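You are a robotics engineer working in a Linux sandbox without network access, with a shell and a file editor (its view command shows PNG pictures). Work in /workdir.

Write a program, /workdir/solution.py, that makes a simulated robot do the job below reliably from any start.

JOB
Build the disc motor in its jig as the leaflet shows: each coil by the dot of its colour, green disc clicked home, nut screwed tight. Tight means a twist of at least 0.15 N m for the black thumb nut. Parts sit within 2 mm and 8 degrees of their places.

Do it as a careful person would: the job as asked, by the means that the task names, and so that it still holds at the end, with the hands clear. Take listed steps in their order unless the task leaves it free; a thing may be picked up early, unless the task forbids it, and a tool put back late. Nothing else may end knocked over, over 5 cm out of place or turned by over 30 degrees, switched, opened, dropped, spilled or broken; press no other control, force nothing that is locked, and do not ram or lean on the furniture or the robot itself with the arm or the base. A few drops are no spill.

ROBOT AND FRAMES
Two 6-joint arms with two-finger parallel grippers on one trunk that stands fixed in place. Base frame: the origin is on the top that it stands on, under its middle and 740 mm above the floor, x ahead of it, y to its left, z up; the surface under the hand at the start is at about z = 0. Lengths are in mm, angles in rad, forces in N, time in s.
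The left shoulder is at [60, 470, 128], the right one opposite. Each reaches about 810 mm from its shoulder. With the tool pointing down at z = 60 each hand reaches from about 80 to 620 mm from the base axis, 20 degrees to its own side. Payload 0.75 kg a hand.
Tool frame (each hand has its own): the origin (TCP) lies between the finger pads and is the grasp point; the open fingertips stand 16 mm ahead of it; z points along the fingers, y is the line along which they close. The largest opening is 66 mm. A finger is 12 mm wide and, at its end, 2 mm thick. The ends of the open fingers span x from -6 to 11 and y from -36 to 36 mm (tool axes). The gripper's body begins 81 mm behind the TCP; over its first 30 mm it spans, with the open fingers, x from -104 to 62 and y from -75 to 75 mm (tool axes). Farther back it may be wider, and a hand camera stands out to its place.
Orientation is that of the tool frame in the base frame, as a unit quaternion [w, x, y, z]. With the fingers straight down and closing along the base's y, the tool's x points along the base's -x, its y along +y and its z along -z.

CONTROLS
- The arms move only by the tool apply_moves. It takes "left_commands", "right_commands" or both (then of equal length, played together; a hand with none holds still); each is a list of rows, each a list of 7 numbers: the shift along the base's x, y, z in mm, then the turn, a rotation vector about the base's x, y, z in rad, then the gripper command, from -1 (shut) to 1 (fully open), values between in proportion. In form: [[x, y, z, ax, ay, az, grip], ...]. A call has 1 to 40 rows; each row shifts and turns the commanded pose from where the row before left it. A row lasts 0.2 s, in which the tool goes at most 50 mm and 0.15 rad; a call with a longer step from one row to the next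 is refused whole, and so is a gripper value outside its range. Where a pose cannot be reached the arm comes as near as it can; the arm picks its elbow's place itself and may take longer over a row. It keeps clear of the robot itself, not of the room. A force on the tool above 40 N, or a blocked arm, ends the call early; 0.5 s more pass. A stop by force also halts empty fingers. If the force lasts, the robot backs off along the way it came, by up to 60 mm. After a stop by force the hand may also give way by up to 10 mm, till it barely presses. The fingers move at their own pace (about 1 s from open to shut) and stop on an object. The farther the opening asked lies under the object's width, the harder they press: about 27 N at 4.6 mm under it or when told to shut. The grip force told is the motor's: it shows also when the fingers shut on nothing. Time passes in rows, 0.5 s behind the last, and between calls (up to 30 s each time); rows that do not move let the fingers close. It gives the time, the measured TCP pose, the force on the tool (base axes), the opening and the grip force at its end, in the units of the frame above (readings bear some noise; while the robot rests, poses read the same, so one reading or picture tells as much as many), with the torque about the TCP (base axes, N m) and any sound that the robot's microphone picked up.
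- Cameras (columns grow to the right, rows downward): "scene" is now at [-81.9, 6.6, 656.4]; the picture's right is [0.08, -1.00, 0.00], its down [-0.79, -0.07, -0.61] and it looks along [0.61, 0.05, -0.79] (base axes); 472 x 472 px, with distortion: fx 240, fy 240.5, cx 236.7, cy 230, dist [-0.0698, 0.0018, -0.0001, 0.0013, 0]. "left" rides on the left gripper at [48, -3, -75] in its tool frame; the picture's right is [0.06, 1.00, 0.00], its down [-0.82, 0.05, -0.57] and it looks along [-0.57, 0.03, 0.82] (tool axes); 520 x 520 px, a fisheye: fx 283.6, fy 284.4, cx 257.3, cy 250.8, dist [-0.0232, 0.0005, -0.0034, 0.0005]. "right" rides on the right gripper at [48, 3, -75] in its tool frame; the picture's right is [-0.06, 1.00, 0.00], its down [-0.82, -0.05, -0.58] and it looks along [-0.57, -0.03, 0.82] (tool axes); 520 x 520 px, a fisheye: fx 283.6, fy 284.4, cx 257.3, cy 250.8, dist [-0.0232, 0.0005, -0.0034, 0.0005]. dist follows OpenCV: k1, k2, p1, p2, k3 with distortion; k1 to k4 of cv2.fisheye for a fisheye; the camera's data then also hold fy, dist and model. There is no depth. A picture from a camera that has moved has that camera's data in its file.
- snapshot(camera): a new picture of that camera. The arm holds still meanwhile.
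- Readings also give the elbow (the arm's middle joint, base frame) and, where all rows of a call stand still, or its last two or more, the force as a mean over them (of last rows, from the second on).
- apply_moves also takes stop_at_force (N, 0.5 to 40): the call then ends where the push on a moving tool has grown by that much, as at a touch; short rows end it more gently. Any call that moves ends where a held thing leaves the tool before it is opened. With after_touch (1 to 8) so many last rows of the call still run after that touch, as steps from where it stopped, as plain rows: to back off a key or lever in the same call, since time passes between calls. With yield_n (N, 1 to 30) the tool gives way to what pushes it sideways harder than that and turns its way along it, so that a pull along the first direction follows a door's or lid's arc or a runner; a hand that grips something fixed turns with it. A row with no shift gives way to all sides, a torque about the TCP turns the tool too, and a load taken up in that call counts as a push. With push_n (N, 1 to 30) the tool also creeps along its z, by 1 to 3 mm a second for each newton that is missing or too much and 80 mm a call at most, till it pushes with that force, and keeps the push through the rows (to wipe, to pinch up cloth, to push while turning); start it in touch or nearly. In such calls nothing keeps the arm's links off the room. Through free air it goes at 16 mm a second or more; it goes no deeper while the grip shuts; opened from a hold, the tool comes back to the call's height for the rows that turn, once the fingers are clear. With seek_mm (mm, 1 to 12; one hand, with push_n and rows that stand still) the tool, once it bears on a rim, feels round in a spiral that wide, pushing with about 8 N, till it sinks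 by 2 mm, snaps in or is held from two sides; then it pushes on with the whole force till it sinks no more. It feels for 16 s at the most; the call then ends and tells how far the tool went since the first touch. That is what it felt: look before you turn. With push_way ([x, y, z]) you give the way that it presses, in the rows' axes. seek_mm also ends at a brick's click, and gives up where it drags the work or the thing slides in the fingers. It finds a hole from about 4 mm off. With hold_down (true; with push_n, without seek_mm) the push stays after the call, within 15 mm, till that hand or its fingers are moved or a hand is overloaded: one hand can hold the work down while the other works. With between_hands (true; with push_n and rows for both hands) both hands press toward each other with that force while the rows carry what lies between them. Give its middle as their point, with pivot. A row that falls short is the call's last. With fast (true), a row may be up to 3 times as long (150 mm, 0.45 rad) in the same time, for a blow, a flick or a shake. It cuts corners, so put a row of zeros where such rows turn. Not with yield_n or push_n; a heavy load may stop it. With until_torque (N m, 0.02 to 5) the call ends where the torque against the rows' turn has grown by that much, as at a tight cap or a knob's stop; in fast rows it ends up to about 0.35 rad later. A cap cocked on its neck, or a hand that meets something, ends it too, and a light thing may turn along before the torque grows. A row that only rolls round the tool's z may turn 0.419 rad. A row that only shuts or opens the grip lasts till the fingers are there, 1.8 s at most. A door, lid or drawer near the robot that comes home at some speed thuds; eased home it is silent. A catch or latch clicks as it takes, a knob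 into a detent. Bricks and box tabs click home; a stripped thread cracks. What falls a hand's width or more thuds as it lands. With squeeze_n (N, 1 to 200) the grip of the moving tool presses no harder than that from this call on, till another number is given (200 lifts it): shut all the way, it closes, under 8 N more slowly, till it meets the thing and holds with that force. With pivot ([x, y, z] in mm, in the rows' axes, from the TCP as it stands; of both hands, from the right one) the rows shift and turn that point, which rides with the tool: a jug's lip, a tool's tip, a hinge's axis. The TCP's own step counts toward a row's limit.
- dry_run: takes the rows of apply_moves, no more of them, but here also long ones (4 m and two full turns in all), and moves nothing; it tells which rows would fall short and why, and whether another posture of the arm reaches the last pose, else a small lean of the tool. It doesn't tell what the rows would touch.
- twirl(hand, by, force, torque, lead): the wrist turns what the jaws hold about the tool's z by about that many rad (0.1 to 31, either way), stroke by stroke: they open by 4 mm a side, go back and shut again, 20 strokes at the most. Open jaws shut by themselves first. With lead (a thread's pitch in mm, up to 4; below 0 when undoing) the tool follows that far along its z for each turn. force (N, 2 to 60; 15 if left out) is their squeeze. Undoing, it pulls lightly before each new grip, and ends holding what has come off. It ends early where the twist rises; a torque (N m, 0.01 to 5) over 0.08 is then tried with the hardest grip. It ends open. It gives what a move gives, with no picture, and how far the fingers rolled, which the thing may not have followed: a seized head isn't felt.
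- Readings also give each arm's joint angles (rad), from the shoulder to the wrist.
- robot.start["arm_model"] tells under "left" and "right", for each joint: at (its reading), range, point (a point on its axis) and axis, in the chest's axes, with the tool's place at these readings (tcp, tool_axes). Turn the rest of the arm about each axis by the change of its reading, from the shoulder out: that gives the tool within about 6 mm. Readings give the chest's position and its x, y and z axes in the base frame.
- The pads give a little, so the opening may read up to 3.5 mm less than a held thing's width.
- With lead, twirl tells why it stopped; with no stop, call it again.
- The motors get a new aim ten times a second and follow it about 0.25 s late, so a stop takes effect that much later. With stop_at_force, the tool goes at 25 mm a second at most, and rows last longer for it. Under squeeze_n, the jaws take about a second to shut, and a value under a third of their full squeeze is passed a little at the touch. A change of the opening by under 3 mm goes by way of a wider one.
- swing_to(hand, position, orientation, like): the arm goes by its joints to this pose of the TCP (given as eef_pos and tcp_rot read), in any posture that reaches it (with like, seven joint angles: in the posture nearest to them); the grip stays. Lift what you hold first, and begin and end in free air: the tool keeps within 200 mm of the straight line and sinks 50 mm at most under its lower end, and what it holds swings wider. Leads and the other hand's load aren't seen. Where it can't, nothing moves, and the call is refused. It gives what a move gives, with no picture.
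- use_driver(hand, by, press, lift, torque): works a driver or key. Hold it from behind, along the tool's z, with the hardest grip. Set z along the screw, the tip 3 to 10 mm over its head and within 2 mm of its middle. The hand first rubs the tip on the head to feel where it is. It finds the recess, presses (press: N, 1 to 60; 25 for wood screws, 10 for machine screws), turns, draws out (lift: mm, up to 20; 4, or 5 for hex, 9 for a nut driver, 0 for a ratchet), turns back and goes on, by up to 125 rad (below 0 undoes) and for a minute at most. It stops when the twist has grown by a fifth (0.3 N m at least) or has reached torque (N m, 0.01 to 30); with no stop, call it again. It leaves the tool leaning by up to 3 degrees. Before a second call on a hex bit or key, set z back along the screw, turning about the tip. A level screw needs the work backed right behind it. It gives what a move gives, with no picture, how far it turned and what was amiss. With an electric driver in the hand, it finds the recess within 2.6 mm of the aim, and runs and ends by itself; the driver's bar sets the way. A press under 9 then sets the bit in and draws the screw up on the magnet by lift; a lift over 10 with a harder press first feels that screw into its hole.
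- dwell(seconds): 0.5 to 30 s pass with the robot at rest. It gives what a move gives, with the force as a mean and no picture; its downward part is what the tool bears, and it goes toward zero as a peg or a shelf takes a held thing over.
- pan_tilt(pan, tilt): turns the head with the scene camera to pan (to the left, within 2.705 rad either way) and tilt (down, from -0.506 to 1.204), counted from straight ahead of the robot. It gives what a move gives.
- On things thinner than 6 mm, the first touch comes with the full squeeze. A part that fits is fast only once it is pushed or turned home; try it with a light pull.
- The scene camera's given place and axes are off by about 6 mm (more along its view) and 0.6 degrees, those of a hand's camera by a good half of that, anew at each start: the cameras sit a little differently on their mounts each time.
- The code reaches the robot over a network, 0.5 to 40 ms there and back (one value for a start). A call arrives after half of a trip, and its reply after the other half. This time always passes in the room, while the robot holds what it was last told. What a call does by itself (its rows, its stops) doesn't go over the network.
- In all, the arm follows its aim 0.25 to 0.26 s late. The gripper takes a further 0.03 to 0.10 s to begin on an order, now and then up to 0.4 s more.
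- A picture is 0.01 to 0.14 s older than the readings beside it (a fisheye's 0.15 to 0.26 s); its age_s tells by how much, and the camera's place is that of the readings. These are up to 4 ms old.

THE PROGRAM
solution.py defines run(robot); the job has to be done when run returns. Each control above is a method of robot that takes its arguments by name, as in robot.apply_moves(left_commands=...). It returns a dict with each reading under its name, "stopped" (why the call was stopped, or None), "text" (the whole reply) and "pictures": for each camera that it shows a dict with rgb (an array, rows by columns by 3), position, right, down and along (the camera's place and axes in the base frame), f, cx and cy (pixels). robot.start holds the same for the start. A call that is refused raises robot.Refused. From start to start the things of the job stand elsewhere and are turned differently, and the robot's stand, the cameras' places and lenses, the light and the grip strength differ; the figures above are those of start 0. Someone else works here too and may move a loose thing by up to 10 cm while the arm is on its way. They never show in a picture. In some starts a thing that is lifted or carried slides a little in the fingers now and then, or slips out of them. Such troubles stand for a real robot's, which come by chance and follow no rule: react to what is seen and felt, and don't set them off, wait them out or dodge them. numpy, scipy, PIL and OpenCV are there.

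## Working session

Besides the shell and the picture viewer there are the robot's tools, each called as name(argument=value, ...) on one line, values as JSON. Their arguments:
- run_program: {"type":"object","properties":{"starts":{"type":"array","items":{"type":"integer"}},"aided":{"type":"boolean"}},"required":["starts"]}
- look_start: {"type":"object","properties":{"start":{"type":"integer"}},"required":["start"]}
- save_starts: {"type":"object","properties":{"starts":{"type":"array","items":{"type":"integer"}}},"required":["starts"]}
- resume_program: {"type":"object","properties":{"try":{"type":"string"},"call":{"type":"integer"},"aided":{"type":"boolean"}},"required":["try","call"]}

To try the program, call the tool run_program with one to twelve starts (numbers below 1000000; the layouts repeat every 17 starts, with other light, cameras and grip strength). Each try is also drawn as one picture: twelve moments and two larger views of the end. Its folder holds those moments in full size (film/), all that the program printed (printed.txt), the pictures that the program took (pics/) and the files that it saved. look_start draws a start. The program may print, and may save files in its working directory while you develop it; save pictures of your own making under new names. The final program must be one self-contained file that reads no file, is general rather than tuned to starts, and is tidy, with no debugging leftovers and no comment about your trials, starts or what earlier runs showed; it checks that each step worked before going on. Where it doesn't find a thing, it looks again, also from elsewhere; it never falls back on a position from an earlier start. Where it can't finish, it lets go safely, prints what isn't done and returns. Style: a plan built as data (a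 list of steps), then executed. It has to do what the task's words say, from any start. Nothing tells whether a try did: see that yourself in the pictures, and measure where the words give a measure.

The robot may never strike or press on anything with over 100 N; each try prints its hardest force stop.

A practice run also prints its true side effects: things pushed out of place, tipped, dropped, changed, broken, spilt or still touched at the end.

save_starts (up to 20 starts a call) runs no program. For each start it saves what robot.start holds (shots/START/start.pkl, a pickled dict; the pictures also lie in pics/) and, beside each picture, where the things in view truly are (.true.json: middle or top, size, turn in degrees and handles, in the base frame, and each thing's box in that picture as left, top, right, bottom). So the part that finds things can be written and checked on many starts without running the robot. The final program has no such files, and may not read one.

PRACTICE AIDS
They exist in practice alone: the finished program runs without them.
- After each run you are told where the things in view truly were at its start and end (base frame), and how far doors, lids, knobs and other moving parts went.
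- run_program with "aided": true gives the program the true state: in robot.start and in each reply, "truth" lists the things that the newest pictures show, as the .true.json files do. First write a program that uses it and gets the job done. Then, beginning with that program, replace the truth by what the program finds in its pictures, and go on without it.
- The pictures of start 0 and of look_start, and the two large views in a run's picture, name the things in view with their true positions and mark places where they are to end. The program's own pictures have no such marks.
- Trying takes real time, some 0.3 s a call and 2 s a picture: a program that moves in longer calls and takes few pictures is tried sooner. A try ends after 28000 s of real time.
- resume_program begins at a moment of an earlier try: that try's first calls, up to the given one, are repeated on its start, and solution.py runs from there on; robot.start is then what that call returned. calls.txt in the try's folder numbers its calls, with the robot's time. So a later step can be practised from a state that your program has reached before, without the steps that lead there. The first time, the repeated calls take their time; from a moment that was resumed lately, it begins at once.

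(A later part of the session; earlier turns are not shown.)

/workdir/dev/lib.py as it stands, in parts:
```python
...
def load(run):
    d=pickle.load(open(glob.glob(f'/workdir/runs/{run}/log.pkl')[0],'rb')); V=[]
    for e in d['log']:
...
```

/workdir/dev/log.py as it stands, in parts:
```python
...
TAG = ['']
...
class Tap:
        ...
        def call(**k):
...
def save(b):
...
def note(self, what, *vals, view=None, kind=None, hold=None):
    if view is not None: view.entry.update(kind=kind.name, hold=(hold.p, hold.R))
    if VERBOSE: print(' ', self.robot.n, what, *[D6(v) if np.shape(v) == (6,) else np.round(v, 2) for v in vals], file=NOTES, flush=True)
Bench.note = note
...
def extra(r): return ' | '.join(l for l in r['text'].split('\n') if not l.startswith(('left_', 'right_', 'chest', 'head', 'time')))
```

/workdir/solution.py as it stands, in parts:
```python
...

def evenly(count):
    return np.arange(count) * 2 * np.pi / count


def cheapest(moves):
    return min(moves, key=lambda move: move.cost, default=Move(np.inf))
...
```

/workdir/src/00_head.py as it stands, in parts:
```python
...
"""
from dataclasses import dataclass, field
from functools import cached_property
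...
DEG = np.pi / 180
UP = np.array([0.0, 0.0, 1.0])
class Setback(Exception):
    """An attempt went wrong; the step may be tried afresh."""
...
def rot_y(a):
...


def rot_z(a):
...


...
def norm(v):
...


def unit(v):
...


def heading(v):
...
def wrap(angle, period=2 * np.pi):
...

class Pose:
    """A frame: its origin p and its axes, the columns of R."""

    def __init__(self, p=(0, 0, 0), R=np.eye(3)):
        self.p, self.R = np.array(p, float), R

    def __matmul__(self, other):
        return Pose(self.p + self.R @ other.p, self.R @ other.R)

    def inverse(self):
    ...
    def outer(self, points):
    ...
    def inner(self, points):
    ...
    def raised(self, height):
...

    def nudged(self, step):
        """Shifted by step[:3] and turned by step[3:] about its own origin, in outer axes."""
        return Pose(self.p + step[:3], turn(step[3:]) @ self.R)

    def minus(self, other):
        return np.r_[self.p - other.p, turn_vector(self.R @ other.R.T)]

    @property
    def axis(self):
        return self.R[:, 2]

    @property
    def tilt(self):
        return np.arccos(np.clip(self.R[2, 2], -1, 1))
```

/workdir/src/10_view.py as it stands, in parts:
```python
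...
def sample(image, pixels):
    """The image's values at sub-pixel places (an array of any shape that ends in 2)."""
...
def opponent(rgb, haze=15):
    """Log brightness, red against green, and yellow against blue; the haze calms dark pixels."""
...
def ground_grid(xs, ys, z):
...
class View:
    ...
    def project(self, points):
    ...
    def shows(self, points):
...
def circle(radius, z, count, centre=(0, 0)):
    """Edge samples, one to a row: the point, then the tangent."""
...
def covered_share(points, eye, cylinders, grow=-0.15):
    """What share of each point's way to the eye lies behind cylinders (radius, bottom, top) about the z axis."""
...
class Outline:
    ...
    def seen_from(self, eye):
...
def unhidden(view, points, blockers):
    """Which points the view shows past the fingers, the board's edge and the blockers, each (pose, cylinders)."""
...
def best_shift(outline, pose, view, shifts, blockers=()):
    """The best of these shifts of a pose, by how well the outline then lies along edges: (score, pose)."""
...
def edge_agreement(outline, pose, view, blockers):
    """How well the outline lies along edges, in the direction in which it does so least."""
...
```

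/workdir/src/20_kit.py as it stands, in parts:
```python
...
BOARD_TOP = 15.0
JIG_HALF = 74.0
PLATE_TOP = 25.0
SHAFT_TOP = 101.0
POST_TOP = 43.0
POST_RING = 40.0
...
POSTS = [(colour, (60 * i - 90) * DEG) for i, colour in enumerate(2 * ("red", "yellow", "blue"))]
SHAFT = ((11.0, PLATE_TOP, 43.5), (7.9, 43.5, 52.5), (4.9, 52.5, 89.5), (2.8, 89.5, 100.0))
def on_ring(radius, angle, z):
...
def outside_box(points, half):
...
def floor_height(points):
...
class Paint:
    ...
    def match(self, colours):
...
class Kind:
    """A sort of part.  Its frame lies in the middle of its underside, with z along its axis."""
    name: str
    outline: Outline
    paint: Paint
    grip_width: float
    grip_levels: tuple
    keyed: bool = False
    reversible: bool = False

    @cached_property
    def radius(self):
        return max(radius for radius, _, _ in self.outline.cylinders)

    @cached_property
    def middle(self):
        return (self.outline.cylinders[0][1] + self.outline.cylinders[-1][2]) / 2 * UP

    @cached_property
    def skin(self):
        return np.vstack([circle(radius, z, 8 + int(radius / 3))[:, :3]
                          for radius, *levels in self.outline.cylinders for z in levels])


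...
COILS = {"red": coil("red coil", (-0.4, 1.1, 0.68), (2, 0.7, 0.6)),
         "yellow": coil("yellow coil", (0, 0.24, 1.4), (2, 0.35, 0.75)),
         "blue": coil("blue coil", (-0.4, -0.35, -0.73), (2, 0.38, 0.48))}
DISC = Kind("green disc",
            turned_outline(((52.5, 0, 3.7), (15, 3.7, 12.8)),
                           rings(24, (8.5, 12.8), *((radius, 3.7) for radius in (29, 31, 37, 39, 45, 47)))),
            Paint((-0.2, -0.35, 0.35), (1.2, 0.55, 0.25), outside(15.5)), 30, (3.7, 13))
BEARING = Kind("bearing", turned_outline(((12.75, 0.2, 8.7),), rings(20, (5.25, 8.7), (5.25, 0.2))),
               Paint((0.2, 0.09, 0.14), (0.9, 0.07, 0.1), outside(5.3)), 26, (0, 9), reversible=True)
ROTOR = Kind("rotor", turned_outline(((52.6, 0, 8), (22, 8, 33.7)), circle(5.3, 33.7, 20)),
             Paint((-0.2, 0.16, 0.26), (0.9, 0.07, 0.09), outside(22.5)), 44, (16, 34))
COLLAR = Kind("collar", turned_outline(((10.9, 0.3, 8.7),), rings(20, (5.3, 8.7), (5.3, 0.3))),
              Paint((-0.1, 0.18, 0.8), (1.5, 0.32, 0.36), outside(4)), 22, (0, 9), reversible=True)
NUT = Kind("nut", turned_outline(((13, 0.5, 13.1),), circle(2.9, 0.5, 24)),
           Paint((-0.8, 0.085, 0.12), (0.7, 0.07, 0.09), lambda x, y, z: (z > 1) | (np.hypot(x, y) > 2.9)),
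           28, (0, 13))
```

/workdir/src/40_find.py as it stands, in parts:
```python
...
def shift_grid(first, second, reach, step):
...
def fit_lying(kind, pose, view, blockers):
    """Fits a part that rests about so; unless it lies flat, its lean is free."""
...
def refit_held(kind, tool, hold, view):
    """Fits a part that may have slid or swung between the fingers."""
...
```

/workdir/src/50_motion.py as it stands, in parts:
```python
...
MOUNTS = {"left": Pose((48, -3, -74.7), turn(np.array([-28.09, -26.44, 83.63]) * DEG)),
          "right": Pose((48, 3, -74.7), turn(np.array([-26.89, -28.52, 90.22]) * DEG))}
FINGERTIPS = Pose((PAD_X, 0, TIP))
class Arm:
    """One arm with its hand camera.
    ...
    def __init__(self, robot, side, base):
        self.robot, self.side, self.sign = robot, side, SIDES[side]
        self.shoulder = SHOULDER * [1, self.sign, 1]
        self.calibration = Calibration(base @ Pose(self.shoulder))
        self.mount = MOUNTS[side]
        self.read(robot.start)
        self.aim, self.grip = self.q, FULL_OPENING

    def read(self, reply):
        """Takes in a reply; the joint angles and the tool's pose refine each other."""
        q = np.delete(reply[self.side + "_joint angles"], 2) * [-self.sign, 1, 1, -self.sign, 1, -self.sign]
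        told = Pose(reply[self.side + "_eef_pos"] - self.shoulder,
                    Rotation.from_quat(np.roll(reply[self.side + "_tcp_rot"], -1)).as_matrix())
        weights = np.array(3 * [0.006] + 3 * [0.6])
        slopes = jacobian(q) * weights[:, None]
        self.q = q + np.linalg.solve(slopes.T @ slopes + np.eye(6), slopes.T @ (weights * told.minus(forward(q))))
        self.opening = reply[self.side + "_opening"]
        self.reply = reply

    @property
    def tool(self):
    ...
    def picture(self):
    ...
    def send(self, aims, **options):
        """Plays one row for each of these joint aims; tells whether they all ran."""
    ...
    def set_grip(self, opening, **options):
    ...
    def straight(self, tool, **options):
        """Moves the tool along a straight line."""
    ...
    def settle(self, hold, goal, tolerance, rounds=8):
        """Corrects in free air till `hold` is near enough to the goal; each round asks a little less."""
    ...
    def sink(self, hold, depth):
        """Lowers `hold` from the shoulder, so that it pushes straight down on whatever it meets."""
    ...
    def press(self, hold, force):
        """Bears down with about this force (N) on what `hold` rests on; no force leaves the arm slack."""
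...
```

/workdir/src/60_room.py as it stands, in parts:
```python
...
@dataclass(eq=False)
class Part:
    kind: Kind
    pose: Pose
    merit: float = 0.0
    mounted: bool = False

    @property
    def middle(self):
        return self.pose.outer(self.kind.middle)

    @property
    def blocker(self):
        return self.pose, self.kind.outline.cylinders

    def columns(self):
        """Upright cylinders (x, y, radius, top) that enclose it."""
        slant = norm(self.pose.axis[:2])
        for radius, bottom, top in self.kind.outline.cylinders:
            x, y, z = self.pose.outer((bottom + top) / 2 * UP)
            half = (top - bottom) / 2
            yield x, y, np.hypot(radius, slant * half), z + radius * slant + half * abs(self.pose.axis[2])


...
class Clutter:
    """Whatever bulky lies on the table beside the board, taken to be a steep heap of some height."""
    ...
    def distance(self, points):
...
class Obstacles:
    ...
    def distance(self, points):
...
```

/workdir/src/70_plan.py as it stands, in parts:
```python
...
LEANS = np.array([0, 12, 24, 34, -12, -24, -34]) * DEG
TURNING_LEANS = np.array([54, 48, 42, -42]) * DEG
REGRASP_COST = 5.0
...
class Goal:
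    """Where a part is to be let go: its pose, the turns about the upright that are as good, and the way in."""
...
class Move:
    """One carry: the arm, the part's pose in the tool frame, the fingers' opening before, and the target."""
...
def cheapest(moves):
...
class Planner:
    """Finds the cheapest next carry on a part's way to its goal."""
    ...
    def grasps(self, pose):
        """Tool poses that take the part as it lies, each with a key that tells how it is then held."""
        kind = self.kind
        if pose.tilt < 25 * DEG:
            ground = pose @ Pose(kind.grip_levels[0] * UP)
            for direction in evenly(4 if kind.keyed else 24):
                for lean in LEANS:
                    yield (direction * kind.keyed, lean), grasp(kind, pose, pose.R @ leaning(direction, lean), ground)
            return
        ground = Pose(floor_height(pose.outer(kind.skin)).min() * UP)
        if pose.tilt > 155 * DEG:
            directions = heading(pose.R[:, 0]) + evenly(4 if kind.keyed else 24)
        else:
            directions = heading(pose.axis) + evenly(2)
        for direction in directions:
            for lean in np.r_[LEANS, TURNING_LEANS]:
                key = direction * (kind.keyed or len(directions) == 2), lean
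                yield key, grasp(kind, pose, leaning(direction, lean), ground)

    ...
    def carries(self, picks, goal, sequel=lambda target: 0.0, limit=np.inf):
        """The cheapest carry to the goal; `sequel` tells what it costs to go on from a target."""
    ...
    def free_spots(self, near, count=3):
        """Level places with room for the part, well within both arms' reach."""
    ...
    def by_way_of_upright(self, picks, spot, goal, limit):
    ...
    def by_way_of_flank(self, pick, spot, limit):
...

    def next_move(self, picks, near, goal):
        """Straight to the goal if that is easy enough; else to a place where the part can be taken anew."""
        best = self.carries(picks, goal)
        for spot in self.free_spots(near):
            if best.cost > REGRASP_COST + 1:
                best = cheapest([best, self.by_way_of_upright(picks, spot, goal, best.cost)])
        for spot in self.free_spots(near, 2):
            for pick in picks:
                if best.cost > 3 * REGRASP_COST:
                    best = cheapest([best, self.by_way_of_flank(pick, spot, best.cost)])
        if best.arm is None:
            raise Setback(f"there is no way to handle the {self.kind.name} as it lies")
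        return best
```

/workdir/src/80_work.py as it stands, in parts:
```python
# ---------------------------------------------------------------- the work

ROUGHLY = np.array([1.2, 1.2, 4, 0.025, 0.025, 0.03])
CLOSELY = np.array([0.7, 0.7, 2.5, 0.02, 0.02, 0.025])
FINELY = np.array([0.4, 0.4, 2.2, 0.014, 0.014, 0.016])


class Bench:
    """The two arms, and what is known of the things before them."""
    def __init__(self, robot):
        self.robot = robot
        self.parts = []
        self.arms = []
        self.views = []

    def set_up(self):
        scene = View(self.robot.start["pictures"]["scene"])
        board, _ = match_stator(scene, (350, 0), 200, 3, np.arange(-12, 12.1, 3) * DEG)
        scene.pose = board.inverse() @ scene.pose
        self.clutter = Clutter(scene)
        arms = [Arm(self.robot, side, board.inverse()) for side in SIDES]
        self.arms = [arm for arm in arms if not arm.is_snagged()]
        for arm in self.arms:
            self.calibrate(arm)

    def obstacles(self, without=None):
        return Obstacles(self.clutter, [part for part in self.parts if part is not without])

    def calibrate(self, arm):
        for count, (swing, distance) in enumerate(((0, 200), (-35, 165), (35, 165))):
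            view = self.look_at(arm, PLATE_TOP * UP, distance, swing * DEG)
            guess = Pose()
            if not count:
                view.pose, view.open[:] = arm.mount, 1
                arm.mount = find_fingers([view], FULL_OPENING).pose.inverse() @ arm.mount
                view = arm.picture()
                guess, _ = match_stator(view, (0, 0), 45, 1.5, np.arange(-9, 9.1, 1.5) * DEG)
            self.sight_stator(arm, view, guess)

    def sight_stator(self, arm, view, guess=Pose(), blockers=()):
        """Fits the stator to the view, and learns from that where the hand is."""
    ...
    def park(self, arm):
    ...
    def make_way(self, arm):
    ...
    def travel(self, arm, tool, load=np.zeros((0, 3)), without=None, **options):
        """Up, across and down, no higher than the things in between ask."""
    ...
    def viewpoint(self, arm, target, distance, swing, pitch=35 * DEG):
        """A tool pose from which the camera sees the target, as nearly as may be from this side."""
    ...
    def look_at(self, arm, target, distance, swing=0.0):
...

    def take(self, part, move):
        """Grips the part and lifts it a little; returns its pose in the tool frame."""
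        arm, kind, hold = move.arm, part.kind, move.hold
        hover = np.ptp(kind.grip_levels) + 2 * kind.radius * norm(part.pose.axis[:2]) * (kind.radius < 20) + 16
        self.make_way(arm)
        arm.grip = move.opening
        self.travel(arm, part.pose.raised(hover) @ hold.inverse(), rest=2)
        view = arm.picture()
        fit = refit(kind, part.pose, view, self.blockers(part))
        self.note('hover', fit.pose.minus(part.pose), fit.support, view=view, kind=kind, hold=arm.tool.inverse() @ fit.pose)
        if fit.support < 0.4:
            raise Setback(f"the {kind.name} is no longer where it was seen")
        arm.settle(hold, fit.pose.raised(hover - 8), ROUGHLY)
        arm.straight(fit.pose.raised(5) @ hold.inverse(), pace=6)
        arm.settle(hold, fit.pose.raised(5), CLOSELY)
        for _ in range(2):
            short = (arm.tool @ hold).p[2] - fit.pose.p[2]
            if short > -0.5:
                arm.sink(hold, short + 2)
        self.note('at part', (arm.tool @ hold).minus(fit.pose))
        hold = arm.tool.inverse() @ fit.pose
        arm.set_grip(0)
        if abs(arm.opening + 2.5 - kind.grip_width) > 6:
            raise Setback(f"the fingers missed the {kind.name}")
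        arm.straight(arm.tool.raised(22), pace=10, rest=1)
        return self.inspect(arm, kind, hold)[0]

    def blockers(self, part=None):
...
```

```bash
cd /workdir && cat > src/65_search.py <<'EOF'
# ---------------------------------------------------------------- searching a picture for parts

LIKELY = 0.45
SURE = 0.63


def resting_ways(kind, spot, perches):
    """Lists of ways a part may lie near this spot, the likelier first; each way is its axes and its lowest level."""
    around = spot + circle(kind.radius + 8, 0, 16)[:, :3]
    floor = floor_height(around)
    levels = {*floor, *perches}
    rolls = [rot_z(roll) for roll in evenly(12 if kind.keyed else 1) / 2]
    flips = (0, np.pi) if kind.small and not kind.reversible else (0,)

    def ways(directions, tilts, every=1, heights=levels):
        return [(rot_z(direction) @ rot_y(tilt * DEG + flip) @ roll, level) for flip in flips
                for direction in directions for tilt in tilts for roll in rolls[::every] for level in heights]

    flat = ways([0], [0])
    upright = len(flat) // (2 if kind.keyed else 1)
    yield flat[:upright]
    others = flat[upright:] + ways(evenly(10 * kind.small) / 2, [90], 3)
    if np.ptp(floor):
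        downhill = heading((floor.mean() - floor) @ around)
        others += ways([downhill - wrap(downhill, np.pi / 2)], (28, 40, 52, 64) if kind.small else (8, 13), 1,
                       [floor.min()])
    yield others
    if max(levels) > BOARD_TOP:
        yield ways(evenly(12), (20, 45, 68) if kind.small else (10, 22), 3)


class Search:
    """Finds parts in one view: by their paint where to look, and by their outline what lies there and how."""
    RANGE = 320.0
    CELL = 2.5

    def __init__(self, view, obstacles):
        self.view, self.obstacles, self.blockers = view, obstacles, [(Pose(), SHAFT)]
        self.ground = ground_grid(np.arange(-330, 180, self.CELL), np.arange(-420, 420, self.CELL), 0)
        self.ground[..., 2] = floor_height(self.ground) + 8
        self.pixels = view.project(self.ground)
        self.wanted = view.shows(self.ground)
        self.colours = opponent(view.smooth, 3)
        board = self.wanted & (floor_height(self.ground) == BOARD_TOP)
        if board.any():
            self.colours -= np.median(sample(self.colours, self.pixels[board]), 0)
        self.wanted &= norm(self.ground - view.pose.p) < min(self.RANGE, 1.9 * (view.pose.p[2] - BOARD_TOP))
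        self.wanted[self.wanted] = obstacles.clutter.distance(self.ground[self.wanted]) > 0

    def leave_out_fittings(self):
        self.wanted &= (outside_box(self.ground, JIG_HALF) > 4) & (outside_box(self.ground - LABEL, LABEL_HALF) > 6)

    def leave_out(self, part):
        ground, eye = part.pose.inner(self.ground[self.wanted]), part.pose.inner(self.view.pose.p)
        self.wanted[self.wanted] = covered_share(1.2 * ground - 0.2 * eye, eye, part.kind.outline.cylinders, 5) == 0
        self.blockers.append(part.blocker)

    def spots(self, kind):
        """Wanted places that show more of the kind's paint than their surroundings do."""
        paint = sample(kind.paint.match(self.colours) * self.view.open, self.pixels)
        near, wide = (cv2.GaussianBlur(paint, (0, 0), size * kind.radius / self.CELL) for size in (0.55, 1.5))
        density = near - 0.8 * wide
        while (density * self.wanted).max() > (0.05 if kind.keyed else 0.13):
            spot = self.ground.reshape(-1, 3)[(density * self.wanted).argmax()]
            density[norm(self.ground - spot) < 1.5 * kind.radius] = 0
            yield spot

    def paint_overlap(self, kind, pose):
        """How well the paint that is seen covers the paint that a part in this pose would show, from 0 to 1."""
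        eye = pose.inner(self.view.pose.p)
        sight = unit(kind.middle - eye)
        aside = unit(np.cross(sight, (0.1, 0.2, 1)))
        window = shift_grid(aside, np.cross(sight, aside), kind.radius + 8, kind.radius / 11)
        behind = 2 * (kind.middle + window[norm(window) < kind.radius + 8]) - eye
        share = covered_share(behind, eye, kind.outline.cylinders, 0)
        hits = behind + np.where(share > 0, share, 0.5)[:, None] * (eye - behind)
        shown = unhidden(self.view, pose.outer(hits), self.blockers)
        expected = shown & (share > 0) & kind.paint.covers(*hits.T)
        seen = shown * kind.paint.match(sample(self.colours, self.view.project(pose.outer(hits))))
        return (seen * expected).sum() / (np.maximum(seen, expected).sum() + 1)

    def judge(self, kind, guess):
        fit = fit_lying(kind, guess, self.view, self.blockers)
        edges = (edge_agreement(kind.outline, fit.pose, self.view, self.blockers) + fit.support) / 2
        paint = min(1, 0.45 + 0.85 * self.paint_overlap(kind, fit.pose))
        in_sight = min(1, 0.15 + np.mean(self.view.shows(fit.pose.outer(kind.skin))),
                       0.4 + fit.count / len(kind.outline.seen_from(fit.pose.inner(self.view.pose.p))))
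        unusual = fit.pose.tilt > 110 * DEG if kind.keyed else abs(fit.pose.axis[2]) < 0.3
        return Part(kind, fit.pose, edges * paint * in_sight ** 2 * (0.87 if unusual else 1))

    def identify(self, kind, spot):
        """The likeliest part of this kind in the line of sight to the spot."""
        def in_line(height):
            return eye + (spot - eye) * (height - eye[2]) / (spot - eye)[2]

        eye, found = self.view.pose.p, []
        shifts = shift_grid(*np.eye(3)[:2], 6 + 0.4 * kind.radius, norm(spot - eye) / 180)
        perches = [round(top) for x, y, radius, top in self.obstacles.columns
                   if radius > 14 and norm(in_line(top + 5)[:2] - (x, y)) < radius + 5]
        for ways in resting_ways(kind, spot, perches):
            guesses = []
            for axes, level in ways:
                middle = in_line(level - ((kind.skin - kind.middle) @ axes[2]).min())
                pose = Pose(middle - axes @ kind.middle, axes)
                guesses.append(best_shift(kind.outline, pose, self.view, shifts, self.blockers))
            guesses.sort(key=lambda guess: -guess[0])
            guesses = sorted(guesses[:15], key=lambda guess: -guess[0] - 0.5 * self.paint_overlap(kind, guess[1]))
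            found += [self.judge(kind, pose) for _, pose in guesses[:4]]
            if max(part.merit for part in found) > SURE:
                break
        return max(found, key=lambda part: part.merit)

    def parts(self, kinds):
        """The likely parts of these kinds."""
        for kind in kinds:
            for spot in self.spots(kind):
                part = self.identify(kind, spot)
                if part.merit > (SURE if kind.small else LIKELY):
                    self.leave_out(part)
                if part.merit > LIKELY:
                    yield part
EOF
python - <<'EOF'
s=open('src/00_head.py').read()
s=s.replace('''class Pose:''','''def evenly(count):
    return np.linspace(0, 2 * np.pi, count, endpoint=False)


class Pose:''').replace("from dataclasses import dataclass, field","from dataclasses import dataclass")
open('src/00_head.py','w').write(s)
s=open('src/20_kit.py').read()
s=s.replace('''    @cached_property
    def middle''','''    @property
    def small(self):
        return self.radius < 20

    @cached_property
    def middle''').replace("JIG_HALF = 74.0\n","LABEL = np.array([-127.0, 0.0, BOARD_TOP])\nLABEL_HALF = np.array([7.0, 45.0])\nJIG_HALF = 74.0\n")
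s+='''KINDS = (DISC, ROTOR, COLLAR, *COILS.values(), BEARING, NUT)


# ---------------------------------------------------------------- the plan

@dataclass
class Step:
    """One part to mount: where it sits, the top of the post or shaft it goes over, and how it is made fast."""
    kind: Kind
    seat: Pose
    mouth: float
    fastening: str = "rest"

    @property
    def entry(self):
        return self.mouth - self.seat.p[2]


PLAN = [
    *(Step(COILS[colour], Pose(on_ring(POST_RING, angle, PLATE_TOP), rot_z(angle)), POST_TOP)
      for colour, angle in POSTS),
    Step(DISC, Pose(44.2 * UP), SHAFT_TOP, "click"),
    Step(BEARING, Pose(57.2 * UP), SHAFT_TOP),
    Step(ROTOR, Pose(48.2 * UP), SHAFT_TOP),
    Step(COLLAR, Pose(82.2 * UP), SHAFT_TOP),
    Step(NUT, Pose(91.2 * UP), SHAFT_TOP, "screw"),
]
'''
open('src/20_kit.py','w').write(s)
s=open('src/60_room.py').read()
s=s.replace("    mounted: bool = False\n","    examined: bool = False\n    mounted: bool = False\n").replace('''class Part:
''','''class Part:
    """A part as it was last seen; the merit tells how well it matched the picture."""
''')
open('src/60_room.py','w').write(s)
s=open('src/70_plan.py').read()
s=s.replace("ground = Pose(floor_height(pose.outer(kind.skin)).min() * UP)","ground = Pose(pose.outer(kind.skin)[:, 2].min() * UP)")
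s=s.replace("                for lean in LEANS:\n","                for lean in np.r_[LEANS, TURNING_LEANS[1:3]]:\n")
open('src/70_plan.py','w').write(s)
s=open('src/50_motion.py').read()
s=s.replace('''        self.mount = MOUNTS[side]
''','''        self.mount = MOUNTS[side]
        self.heard_snap = False
''').replace('''        self.reply = reply
''','''        self.heard_snap |= "snap" in str(reply.get("heard"))
        self.reply = reply
''')
s+='''
    def seek(self, reach):
        """Feels round in a spiral, bearing down, till what is held sinks in."""
        self.send(2 * [self.aim], push_n=6, seek_mm=reach, push_way=[0, 0, -1])

    def twirl(self, **options):
        self.read(self.robot.twirl(hand=self.side, **options))
        self.aim, self.grip = self.q, self.opening
'''
open('src/50_motion.py','w').write(s)

s=open('src/80_work.py').read()
i=s.index('    def take(self')
s=s[:i]
s=s.replace('''# ---------------------------------------------------------------- the work

ROUGHLY = np.array([1.2, 1.2, 4, 0.025, 0.025, 0.03])
CLOSELY = np.array([0.7, 0.7, 2.5, 0.02, 0.02, 0.025])
FINELY = np.array([0.4, 0.4, 2.2, 0.014, 0.014, 0.016])
''','''# ---------------------------------------------------------------- looking round

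NEAR_STATIONS = [np.array([x, y, BOARD_TOP]) for y in (-190, -40, 110, 255) for x in (-110, 90)]
FAR_STATIONS = [np.array([x, y, BOARD_TOP]) for y in (-280, -120, 30, 180, 320) for x in (-220, -10, 140)]
''').replace("        self.views = []\n","        self.clutter = None\n        self.lost_at = {}\n")
s=s.replace('''            self.calibrate(arm)
''','''            self.calibrate(arm)
        for station in NEAR_STATIONS:
            self.look_over(station, 220)
''')
s=s.replace('''    def calibrate(self''','''    def blockers(self, without=None):
        return [(Pose(), SHAFT)] + [part.blocker for part in self.parts if part is not without]

    def calibrate(self''')
s+='''    def look_over(self, target, distance, swing=0.0, sought=None):
        """Looks at a place with the nearer arm that can, and takes note of the parts in view."""
        for arm in sorted(self.arms, key=lambda arm: norm(arm.root - target)):
            if self.viewpoint(arm, target, distance, swing):
                self.take_note(self.look_at(arm, target, distance, swing), sought)
                return

    def take_note(self, view, sought=None):
        """Adds what the view shows; a sought kind is also looked for on the jig and on the large parts."""
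        search = Search(view, self.obstacles())
        if not sought:
            search.leave_out_fittings()
        for part in self.parts:
            if part.merit > SURE and (part.kind.small or not sought):
                search.leave_out(part)
        for part in search.parts([kind for kind in KINDS if self.still_loose(kind) and sought in (None, kind)]):
            rivals = [other for other in self.parts if other.kind.small == part.kind.small
                      and norm(other.middle - part.middle) < (8 if other.mounted else 1.3 * part.kind.radius)]
            if all(other.merit < part.merit for other in rivals):
                self.parts = [other for other in self.parts if other not in rivals] + [part]
                self.note('seen', part.kind.name, part.middle, part.pose.tilt / DEG, part.merit)

    def still_loose(self, kind):
        return sum(step.kind is kind for step in PLAN) - sum(part.kind is kind and part.mounted for part in self.parts)

    def candidates(self, kind):
        loose = [part for part in self.parts if part.kind is kind and not part.mounted]
        return sorted(loose, key=lambda part: -part.merit)[:self.still_loose(kind)]

    def lose(self, part, place):
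        self.parts = [other for other in self.parts if other is not part]
        self.lost_at[part.kind] = np.array([*place[:2], floor_height(place) + 8])

    def examine(self, part):
        """Looks closely, from two sides, at a part that is doubtful or lies awkwardly, and finds it anew."""
        self.lose(part, part.middle)
        for swing in (-35, 35):
            self.look_over(part.middle, 120 + part.kind.radius, swing * DEG, part.kind)
        for other in self.parts:
            other.examined |= other.kind is part.kind and norm(other.middle - part.middle) < 30

    def find(self, kind):
        """The loose parts of this kind; if none is known, looks where it went astray and then everywhere."""
        last = self.lost_at.get(kind, PLATE_TOP * UP)
        looks = [(last, 190, 0), (last, 190, 45 * DEG)]
        for stations, swing in ((NEAR_STATIONS, -20 * DEG), (FAR_STATIONS, 20 * DEG)):
            looks += [(station, 210, swing) for station in sorted(stations, key=lambda station: norm(station - last))]
        for _ in range(len(looks) + 8):
            parts = self.candidates(kind)
            trusted = [part for part in parts if part.examined or part.merit > SURE and part.pose.tilt < 20 * DEG]
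            if trusted:
                return trusted
            if parts:
                self.examine(parts[0])
            elif looks:
                self.look_over(*looks.pop(0), kind)
        raise Setback(f"no loose {kind.name} is to be seen")
'''
open('src/80_work.py','w').write(s)
EOF
git init -q . 2>/dev/null; mv src/80_work.py src/80_bench.py
cat > src/90_fit.py <<'EOF'
# ---------------------------------------------------------------- mounting a part

ROUGHLY = np.array([1.2, 1.2, 4, 0.025, 0.025, 0.03])
CLOSELY = np.array([0.7, 0.7, 2.5, 0.02, 0.02, 0.025])
FINELY = np.array([0.4, 0.4, 2.2, 0.014, 0.014, 0.016])
CARRIES_PER_STEP = 10
NUT_TORQUE = 0.25


class Mounting:
    """The work on one step of the plan."""

    def __init__(self, bench, step):
        self.bench, self.step, self.kind = bench, step, step.kind
        self.goal = Goal(step.seat, evenly(2 if step.kind.keyed else 24), step.entry + 12, True, step.kind is NUT)
        self.arm = self.part = self.hold = None

    def carry_out(self):
        trouble = Setback("it could not be brought into a good grip")
        for _ in range(CARRIES_PER_STEP):
            try:
                if self.carry():
                    return
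            except Setback as setback:
                self.bench.note('SETBACK', str(setback))
                trouble = setback
                self.recover()
        raise trouble

    def carry(self):
        """Moves the part once: onto its seat if it can be held for that, else to a better place."""
        moves = [(self.planner(part).next_move(part.pose, self.goal), part) for part in self.bench.find(self.kind)]
        move, self.part = min(moves, key=lambda pair: pair[0].cost)
        if not move.arm:
            self.bench.lose(self.part, self.part.middle)
            raise Setback("there is no way to take it as it lies")
        self.arm = move.arm
        self.bench.note('==', self.kind.name, move.arm.side, move.cost, 'slant', 180 - move.hold.tilt / DEG, move.final, move.target.p)
        self.take(move)
        move = self.planner(self.part).next_move(self.part.pose, self.goal, Move(0, self.arm, self.hold))
        if not move.arm:
            raise Setback("there is no way to go on with it as it is held")
        if not move.final:
            self.set_down(move.target)
            return False
        self.thread_on(move.target)
        {"rest": self.rest, "click": self.click, "screw": self.screw}[self.step.fastening]()
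        self.check_seat(move.target)
        return True

    def planner(self, part):
        return Planner(self.bench.arms, self.bench.obstacles(part), self.kind)

    @property
    def held(self):
        return self.arm.tool @ self.hold

    def check_grip(self):
        if abs(self.arm.opening + 2.5 - self.kind.grip_width) > 6:
            raise Setback("it is not between the fingers")

    def recover(self):
        """Empties the hand and lifts it clear; a part that is still held goes back where it came from."""
        arm = self.arm
        if self.hold and arm.opening > 5:
            try:
                self.set_down(self.part.pose)
                return
            except Setback:
                pass
        if self.hold:
            self.bench.lose(self.part, arm.tool.p)
            self.let_go(30)

    def take(self, move):
        """Grips the part and lifts it a little."""
        bench, arm, kind, part = self.bench, self.arm, self.kind, self.part
        hover = np.ptp(part.pose.outer(kind.skin)[:, 2]) + 16 if kind.small else np.ptp(kind.grip_levels) + 18
        bench.make_way(arm)
        arm.grip = move.opening
        bench.travel(arm, part.pose.raised(hover) @ move.hold.inverse(), rest=2)
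        view = arm.picture()
        seen = Search(view, bench.obstacles(part), bench.blockers(part)).confirm(kind, part.pose)
        bench.note('hover', seen.pose.minus(part.pose), seen.merit, view=view, kind=kind, hold=arm.tool.inverse() @ seen.pose)
        if seen.merit < 0.3:
            bench.lose(part, part.middle)
            raise Setback("it is no longer where it was seen")
        part.pose = seen.pose
        arm.settle(move.hold, part.pose.raised(hover - 8), ROUGHLY)
        arm.straight(part.pose.raised(5) @ move.hold.inverse(), pace=6)
        arm.settle(move.hold, part.pose.raised(5), CLOSELY)
        for _ in range(2):
            short = (arm.tool @ move.hold).p[2] - part.pose.p[2]
            if short > -0.5:
                arm.sink(move.hold, short + 2)
        bench.note('at part', (arm.tool @ move.hold).minus(part.pose))
        self.hold = arm.tool.inverse() @ part.pose
        arm.set_grip(0)
        self.check_grip()
        arm.straight(arm.tool.raised(22), pace=10, rest=1)
        self.inspect()

    def inspect(self):
        """Sees how the part sits in the fingers."""
        self.check_grip()
        view = self.arm.picture()
        fit = refit_held(self.kind, self.arm.tool, self.hold, view)
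        self.bench.note('held', (self.arm.tool.inverse() @ fit.pose).minus(self.hold), fit.support, self.arm.opening, view=view, kind=self.kind, hold=self.arm.tool.inverse() @ fit.pose)
        if fit.support > 0.3:
            self.hold = self.arm.tool.inverse() @ fit.pose
        return view

    def bring(self, target):
        self.bench.travel(self.arm, target @ self.hold.inverse(), self.hold.outer(self.kind.skin), self.part, rest=2)
        return self.inspect()

    def let_go(self, rise):
        arm, self.hold = self.arm, None
        arm.press(FINGERTIPS, 0)
        arm.set_grip(arm.opening + 9)
        arm.straight(arm.tool.raised(rise), pace=12, rest=2)

    def set_down(self, target):
        arm, part = self.arm, self.part
        self.bring(target.raised(18))
        arm.straight(target.raised(6) @ self.hold.inverse(), pace=8)
        arm.settle(self.hold, target.raised(6), ROUGHLY)
        arm.sink(self.hold, self.held.p[2] - target.p[2] + 3)
        self.bench.note('down', self.held.minus(target))
        part.pose, part.examined = Pose((*self.held.p[:2], target.p[2]), target.R), True
        self.let_go(35)

    def thread_on(self, seat):
        """Slides the held part over its post or the shaft, down to its seat."""
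        bench, arm, entry = self.bench, self.arm, self.step.entry
        for _ in range(4):
            view = self.bring(seat.raised(entry + 12))
            bench.sight_stator(arm, view, blockers=bench.blockers(self.part)[1:] + [Part(self.kind, self.held).blocker])
            arm.straight(seat.raised(entry + 5) @ self.hold.inverse(), pace=6)
            arm.settle(self.hold, seat.raised(entry + 5), FINELY)
            bench.note('settled', self.held.minus(seat))
            if self.slide_down(seat):
                return
            arm.straight(arm.tool.raised(self.step.mouth + 10 - self.held.p[2]), pace=6)
        raise Setback("it does not go down to its seat")

    def slide_down(self, seat):
        """Goes down stage by stage, and feels round for the way on wherever the part bears too early."""
        def height():
            self.bench.note('   at', self.held.minus(seat))
            return self.held.p[2] - seat.p[2]

        arm, level, seeks = self.arm, self.step.entry, 2
        arm.sink(self.hold, height() - level + 6)
        while (now := height()) > (5 if self.kind is NUT else 3):
            if now < level - 2.5:
                if now > 11:
                    arm.straight(seat.raised(max(now - 12, 5)) @ self.hold.inverse(), pace=5, free=False)
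                else:
                    arm.sink(self.hold, now + 2)
            elif seeks:
                seeks -= 1
                arm.seek(3)
                self.bench.note('SEEK', extra(arm.reply))
                self.check_grip()
            else:
                return False
            level = now
        arm.press(self.hold, 6)
        self.inspect()
        return height() < (7 if self.kind is NUT else 5)

    def rest(self):
        self.let_go(30)

    def click(self):
        for force in (10, 16, 24):
            self.arm.press(self.hold, force)
            self.bench.note('click', force, self.arm.heard_snap, self.held.p)
            if self.arm.heard_snap:
                self.let_go(30)
                return
        raise Setback("it does not click home")

    def screw(self):
        for _ in range(4):
            self.arm.twirl(by=30, force=20, torque=NUT_TORQUE, lead=1)
            self.bench.note('twirl', extra(self.arm.reply), self.held.p, self.arm.reply[self.arm.side + '_moment'], self.arm.opening)
            break
        self.let_go(30)

    def check_seat(self, seat):
        bench, part = self.bench, self.part
        view = self.arm.picture()
        seen = Search(view, bench.obstacles(part), bench.blockers(part)).confirm(self.kind, seat)
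        bench.note('check', seen.pose.minus(seat), seen.merit, view=view, kind=self.kind, hold=self.arm.tool.inverse() @ seen.pose)
        part.pose, part.merit, part.mounted = seat, 1.0, True


def run(robot):
    bench, pending = Bench(robot), list(PLAN)
    try:
        bench.set_up()
        while pending:
            Mounting(bench, pending[0]).carry_out()
            pending.pop(0)
        print("The motor is built and its nut is tight.")
    except Setback as setback:
        print(f"Stopped at the {pending[0].kind.name}: {setback}.")
        print("Not done:", ", ".join(step.kind.name for step in pending))
    for arm in bench.arms:
        bench.park(arm)
EOF
python - <<'EOF'
s=open('/workdir/src/65_search.py').read()
s=s.replace('''    def __init__(self, view, obstacles):
        self.view, self.obstacles, self.blockers = view, obstacles, [(Pose(), SHAFT)]''','''    def __init__(self, view, obstacles, blockers=((Pose(), SHAFT),)):
        self.view, self.obstacles, self.blockers = view, obstacles, list(blockers)''')
s=s.replace('''    def judge(self, kind, guess):
        fit = fit_lying(kind, guess, self.view, self.blockers)
        edges = (edge_agreement(kind.outline, fit.pose, self.view, self.blockers) + fit.support) / 2
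''','''    def confirm(self, kind, pose):
        """The part that lies within a few millimetres of this pose, with the merit of its edges alone."""
        _, guess = best_shift(kind.outline, pose, self.view, shift_grid(*np.eye(3)[:2], 7, 0.7), self.blockers)
        fit = fit_lying(kind, guess, self.view, self.blockers)
        return Part(kind, fit.pose, (edge_agreement(kind.outline, fit.pose, self.view, self.blockers) + fit.support) / 2)

    def judge(self, kind, guess):
        fit = fit_lying(kind, guess, self.view, self.blockers)
        edges = (edge_agreement(kind.outline, fit.pose, self.view, self.blockers) + fit.support) / 2
''')
open('/workdir/src/65_search.py','w').write(s)
s=open('/workdir/src/70_plan.py').read()
i=s.index('    def next_move')
s=s[:i]+'''    def next_move(self, pose, goal, held=None):
        """Straight to the goal if that is easy enough; else to a place where the part can be taken anew."""
        picks = [held] if held else self.picks(pose)
        best = self.carries(picks, goal)
        for spot in self.free_spots(pose.p):
            if best.cost > REGRASP_COST + 1:
                best = cheapest([best, self.by_way_of_upright(picks, spot, goal, best.cost)])
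        for spot in self.free_spots(pose.p, 2):
            for pick in picks:
                if best.cost > 3 * REGRASP_COST:
                    best = cheapest([best, self.by_way_of_flank(pick, spot, best.cost)])
        return best
'''
open('/workdir/src/70_plan.py','w').write(s)
s=open('/workdir/dev/log.py').read()
s=s.replace("else np.round(v, 2) for v in vals]","else v if isinstance(v, (str, bool)) else np.round(v, 2) for v in vals]")
s+='''
import time as _time
T0 = _time.time(); STATES = {}; BENCH = []
def P2(p): return (p.p, p.R)
def dump(b): return dict(arms=[dict(side=a.side, sh=P2(a.calibration.shoulder), v=a.calibration.values, si=list(a.calibration.sightings), mount=P2(a.mount), aim=a.aim, grip=a.grip) for a in b.arms],
    parts=[(p.kind.name, P2(p.pose), p.merit, p.examined, p.mounted) for p in b.parts], aside=b.clutter.aside.astype(np.int16))
_co = Mounting.carry_out
def carry_out(self):
    TAG[0] = self.kind.name; self.bench.note('STEP', self.kind.name, round(_time.time() - T0)); _co(self)
Mounting.carry_out = carry_out
_ca = Mounting.carry
def carry(self):
    STATES[self.bench.robot.n] = dump(self.bench); return _ca(self)
Mounting.carry = carry
_init = Bench.__init__
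def init(self, robot): _init(self, robot); BENCH.append(self)
Bench.__init__ = init
_run = run
def run(robot):
    try: _run(Tap(robot))
    except Exception: print(traceback.format_exc()[-900:])
    save(BENCH[0]); pickle.dump(STATES, open('states.pkl', 'wb')); NOTES.flush()
    print(round(_time.time() - T0), 's;', '; '.join(l.strip()[:50] for l in open('notes.txt') if 'SETBACK' in l), '; seeks', open('notes.txt').read().count('SEEK'))
'''
open('/workdir/dev/log.py','w').write(s)
EOF
cat > dev/resume.py <<'EOF'
"""python dev/resume.py TRY CALL [more dev files]: builds a solution that goes on from the state saved at that call."""
import sys,pickle,zlib,base64,subprocess
S=pickle.load(open(f'/workdir/runs/{sys.argv[1]}/states.pkl','rb'))
if len(sys.argv)<3 or int(sys.argv[2]) not in S: print({k:sum(p[4] for p in s['parts']) for k,s in S.items()}); sys.exit()
open('/workdir/dev/_resume.py','w').write(f'''import zlib, base64
STATE = pickle.loads(zlib.decompress(base64.b64decode({base64.b64encode(zlib.compress(pickle.dumps(S[int(sys.argv[2])])))!r})))
def _run(robot):
    b = Bench(robot); b.clutter = Clutter.__new__(Clutter); b.clutter.aside = STATE['aside'].astype(float)
    for s in STATE['arms']:
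        a = Arm(robot, s['side'], Pose()); c = a.calibration; c.shoulder, c.values, c.sightings = Pose(*s['sh']), s['v'], s['si']; a.mount, a.aim, a.grip = Pose(*s['mount']), s['aim'], s['grip']; b.arms.append(a)
    b.parts = [Part([k for k in KINDS if k.name == n][0], Pose(*p), *r) for n, p, *r in STATE['parts']]
    for step in PLAN[sum(p.mounted for p in b.parts):][:STEPS]: Mounting(b, step).carry_out()
STEPS = 11
_tap = Tap.__init__
def tap(s, robot):
    _tap(s, robot)
    if 'left_eef_pos' not in s.start: s.start = dict(s.start, **robot.dwell(seconds=0.5))
Tap.__init__ = tap
''')
subprocess.run(['python','/workdir/dev/build.py','log.py','_resume.py']+sys.argv[3:])
EOF
python dev/build.py log.py; python - <<'EOF'
import pickle
d=pickle.load(open('/workdir/runs/014_start20/log.pkl','rb'))
print([l for m in d['moves'] for l in m['text'].split('\n') if 'heard' in l])
EOF
```

```text
1737 lines
['heard: snap']
```

run_program(starts=[20], aided=true)

```text
start 20: the program ran to its end; ended at 17 s after 13 calls; force stops 0; side effects: none; picture: runs/023_start20/film.png
truly, at the start (base frame, mm): red motor coil middle [423.0, -2.0, 25.0], turned -94.0 degrees; yellow motor coil middle [256.0, 116.0, 25.0], turned -70.0 degrees; blue motor coil middle [321.0, 32.0, 25.0], turned 96.0 degrees; red motor coil middle [312.0, 82.0, 25.0], turned 136.0 degrees; yellow motor coil middle [177.0, 46.0, 25.0], turned 142.0 degrees; blue motor coil middle [357.0, 137.0, 25.0], turned 31.0 degrees; steel thrust bearing middle [171.0, 114.0, 20.0], turned 27.0 degrees; motor rotor middle [378.0, -306.0, 32.0], turned -138.0 degrees; brass collar middle [215.0, -1.0, 20.0], turned -35.0 degrees; green contact disc middle [179.0, -284.0, 22.0], turned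 101.0 degrees; black thumb nut middle [427.0, 172.0, 22.0], turned -147.0 degrees; motor stator middle [309.0, -75.0, 58.0], turned -90.0 degrees; motor board middle [309.0, -75.0, 12.0], turned -90.0 degrees; motor leaflet middle [579.0, -51.0, 133.0], turned -92.0 degrees; blue work shirt middle [276.0, 387.0, 44.0], its own corners (two of the hem, then the upper outer ends) [[183.0, 380.0, 3.0], [286.0, 405.0, 2.0], [195.0, 264.0, 12.0], [208.0, 447.0, 1.0]], the middle of its top edge [384.0, 356.0, 5.0], 12% lying open; grey work shirt middle [288.0, -521.0, 46.0], its own corners (two of the hem, then the upper outer ends) [[383.0, -563.0, 2.0], [354.0, -545.0, 2.0], [385.0, -482.0, 31.0], [383.0, -494.0, 4.0]], the middle of its top edge [230.0, -499.0, 80.0], 12% lying open
truly, at the end (base frame, mm): red motor coil middle [423.0, -2.0, 25.0], turned -94.0 degrees; yellow motor coil middle [256.0, 116.0, 25.0], turned -70.0 degrees; blue motor coil middle [321.0, 32.0, 25.0], turned 96.0 degrees; red motor coil middle [312.0, 82.0, 25.0], turned 136.0 degrees; yellow motor coil middle [177.0, 46.0, 25.0], turned 142.0 degrees; blue motor coil middle [357.0, 137.0, 25.0], turned 31.0 degrees; steel thrust bearing middle [171.0, 114.0, 20.0], turned 27.0 degrees; motor rotor middle [378.0, -306.0, 32.0], turned -138.0 degrees; brass collar middle [215.0, -1.0, 20.0], turned -35.0 degrees; green contact disc middle [179.0, -284.0, 22.0], turned 101.0 degrees; black thumb nut middle [427.0, 172.0, 22.0], turned -147.0 degrees; motor stator middle [309.0, -75.0, 58.0], turned -90.0 degrees; blue work shirt middle [276.0, 387.0, 44.0], its own corners (two of the hem, then the upper outer ends) [[183.0, 380.0, 3.0], [286.0, 405.0, 2.0], [195.0, 264.0, 12.0],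 [208.0, 447.0, 1.0]], the middle of its top edge [384.0, 356.0, 5.0], 12% lying open; motor board middle [309.0, -75.0, 12.0], turned -90.0 degrees; motor leaflet middle [579.0, -51.0, 133.0], turned -92.0 degrees; grey work shirt middle [288.0, -521.0, 46.0], its own corners (two of the hem, then the upper outer ends) [[383.0, -563.0, 2.0], [354.0, -545.0, 2.0], [385.0, -482.0, 31.0], [383.0, -494.0, 4.0]], the middle of its top edge [230.0, -499.0, 80.0], 12% lying open
Stopped at the red coil: the left arm was stopped on its way.
Not done: red coil, yellow coil, blue coil, red coil, yellow coil, blue coil, green disc, bearing, rotor, collar, nut
23 s;  ; seeks 0
```

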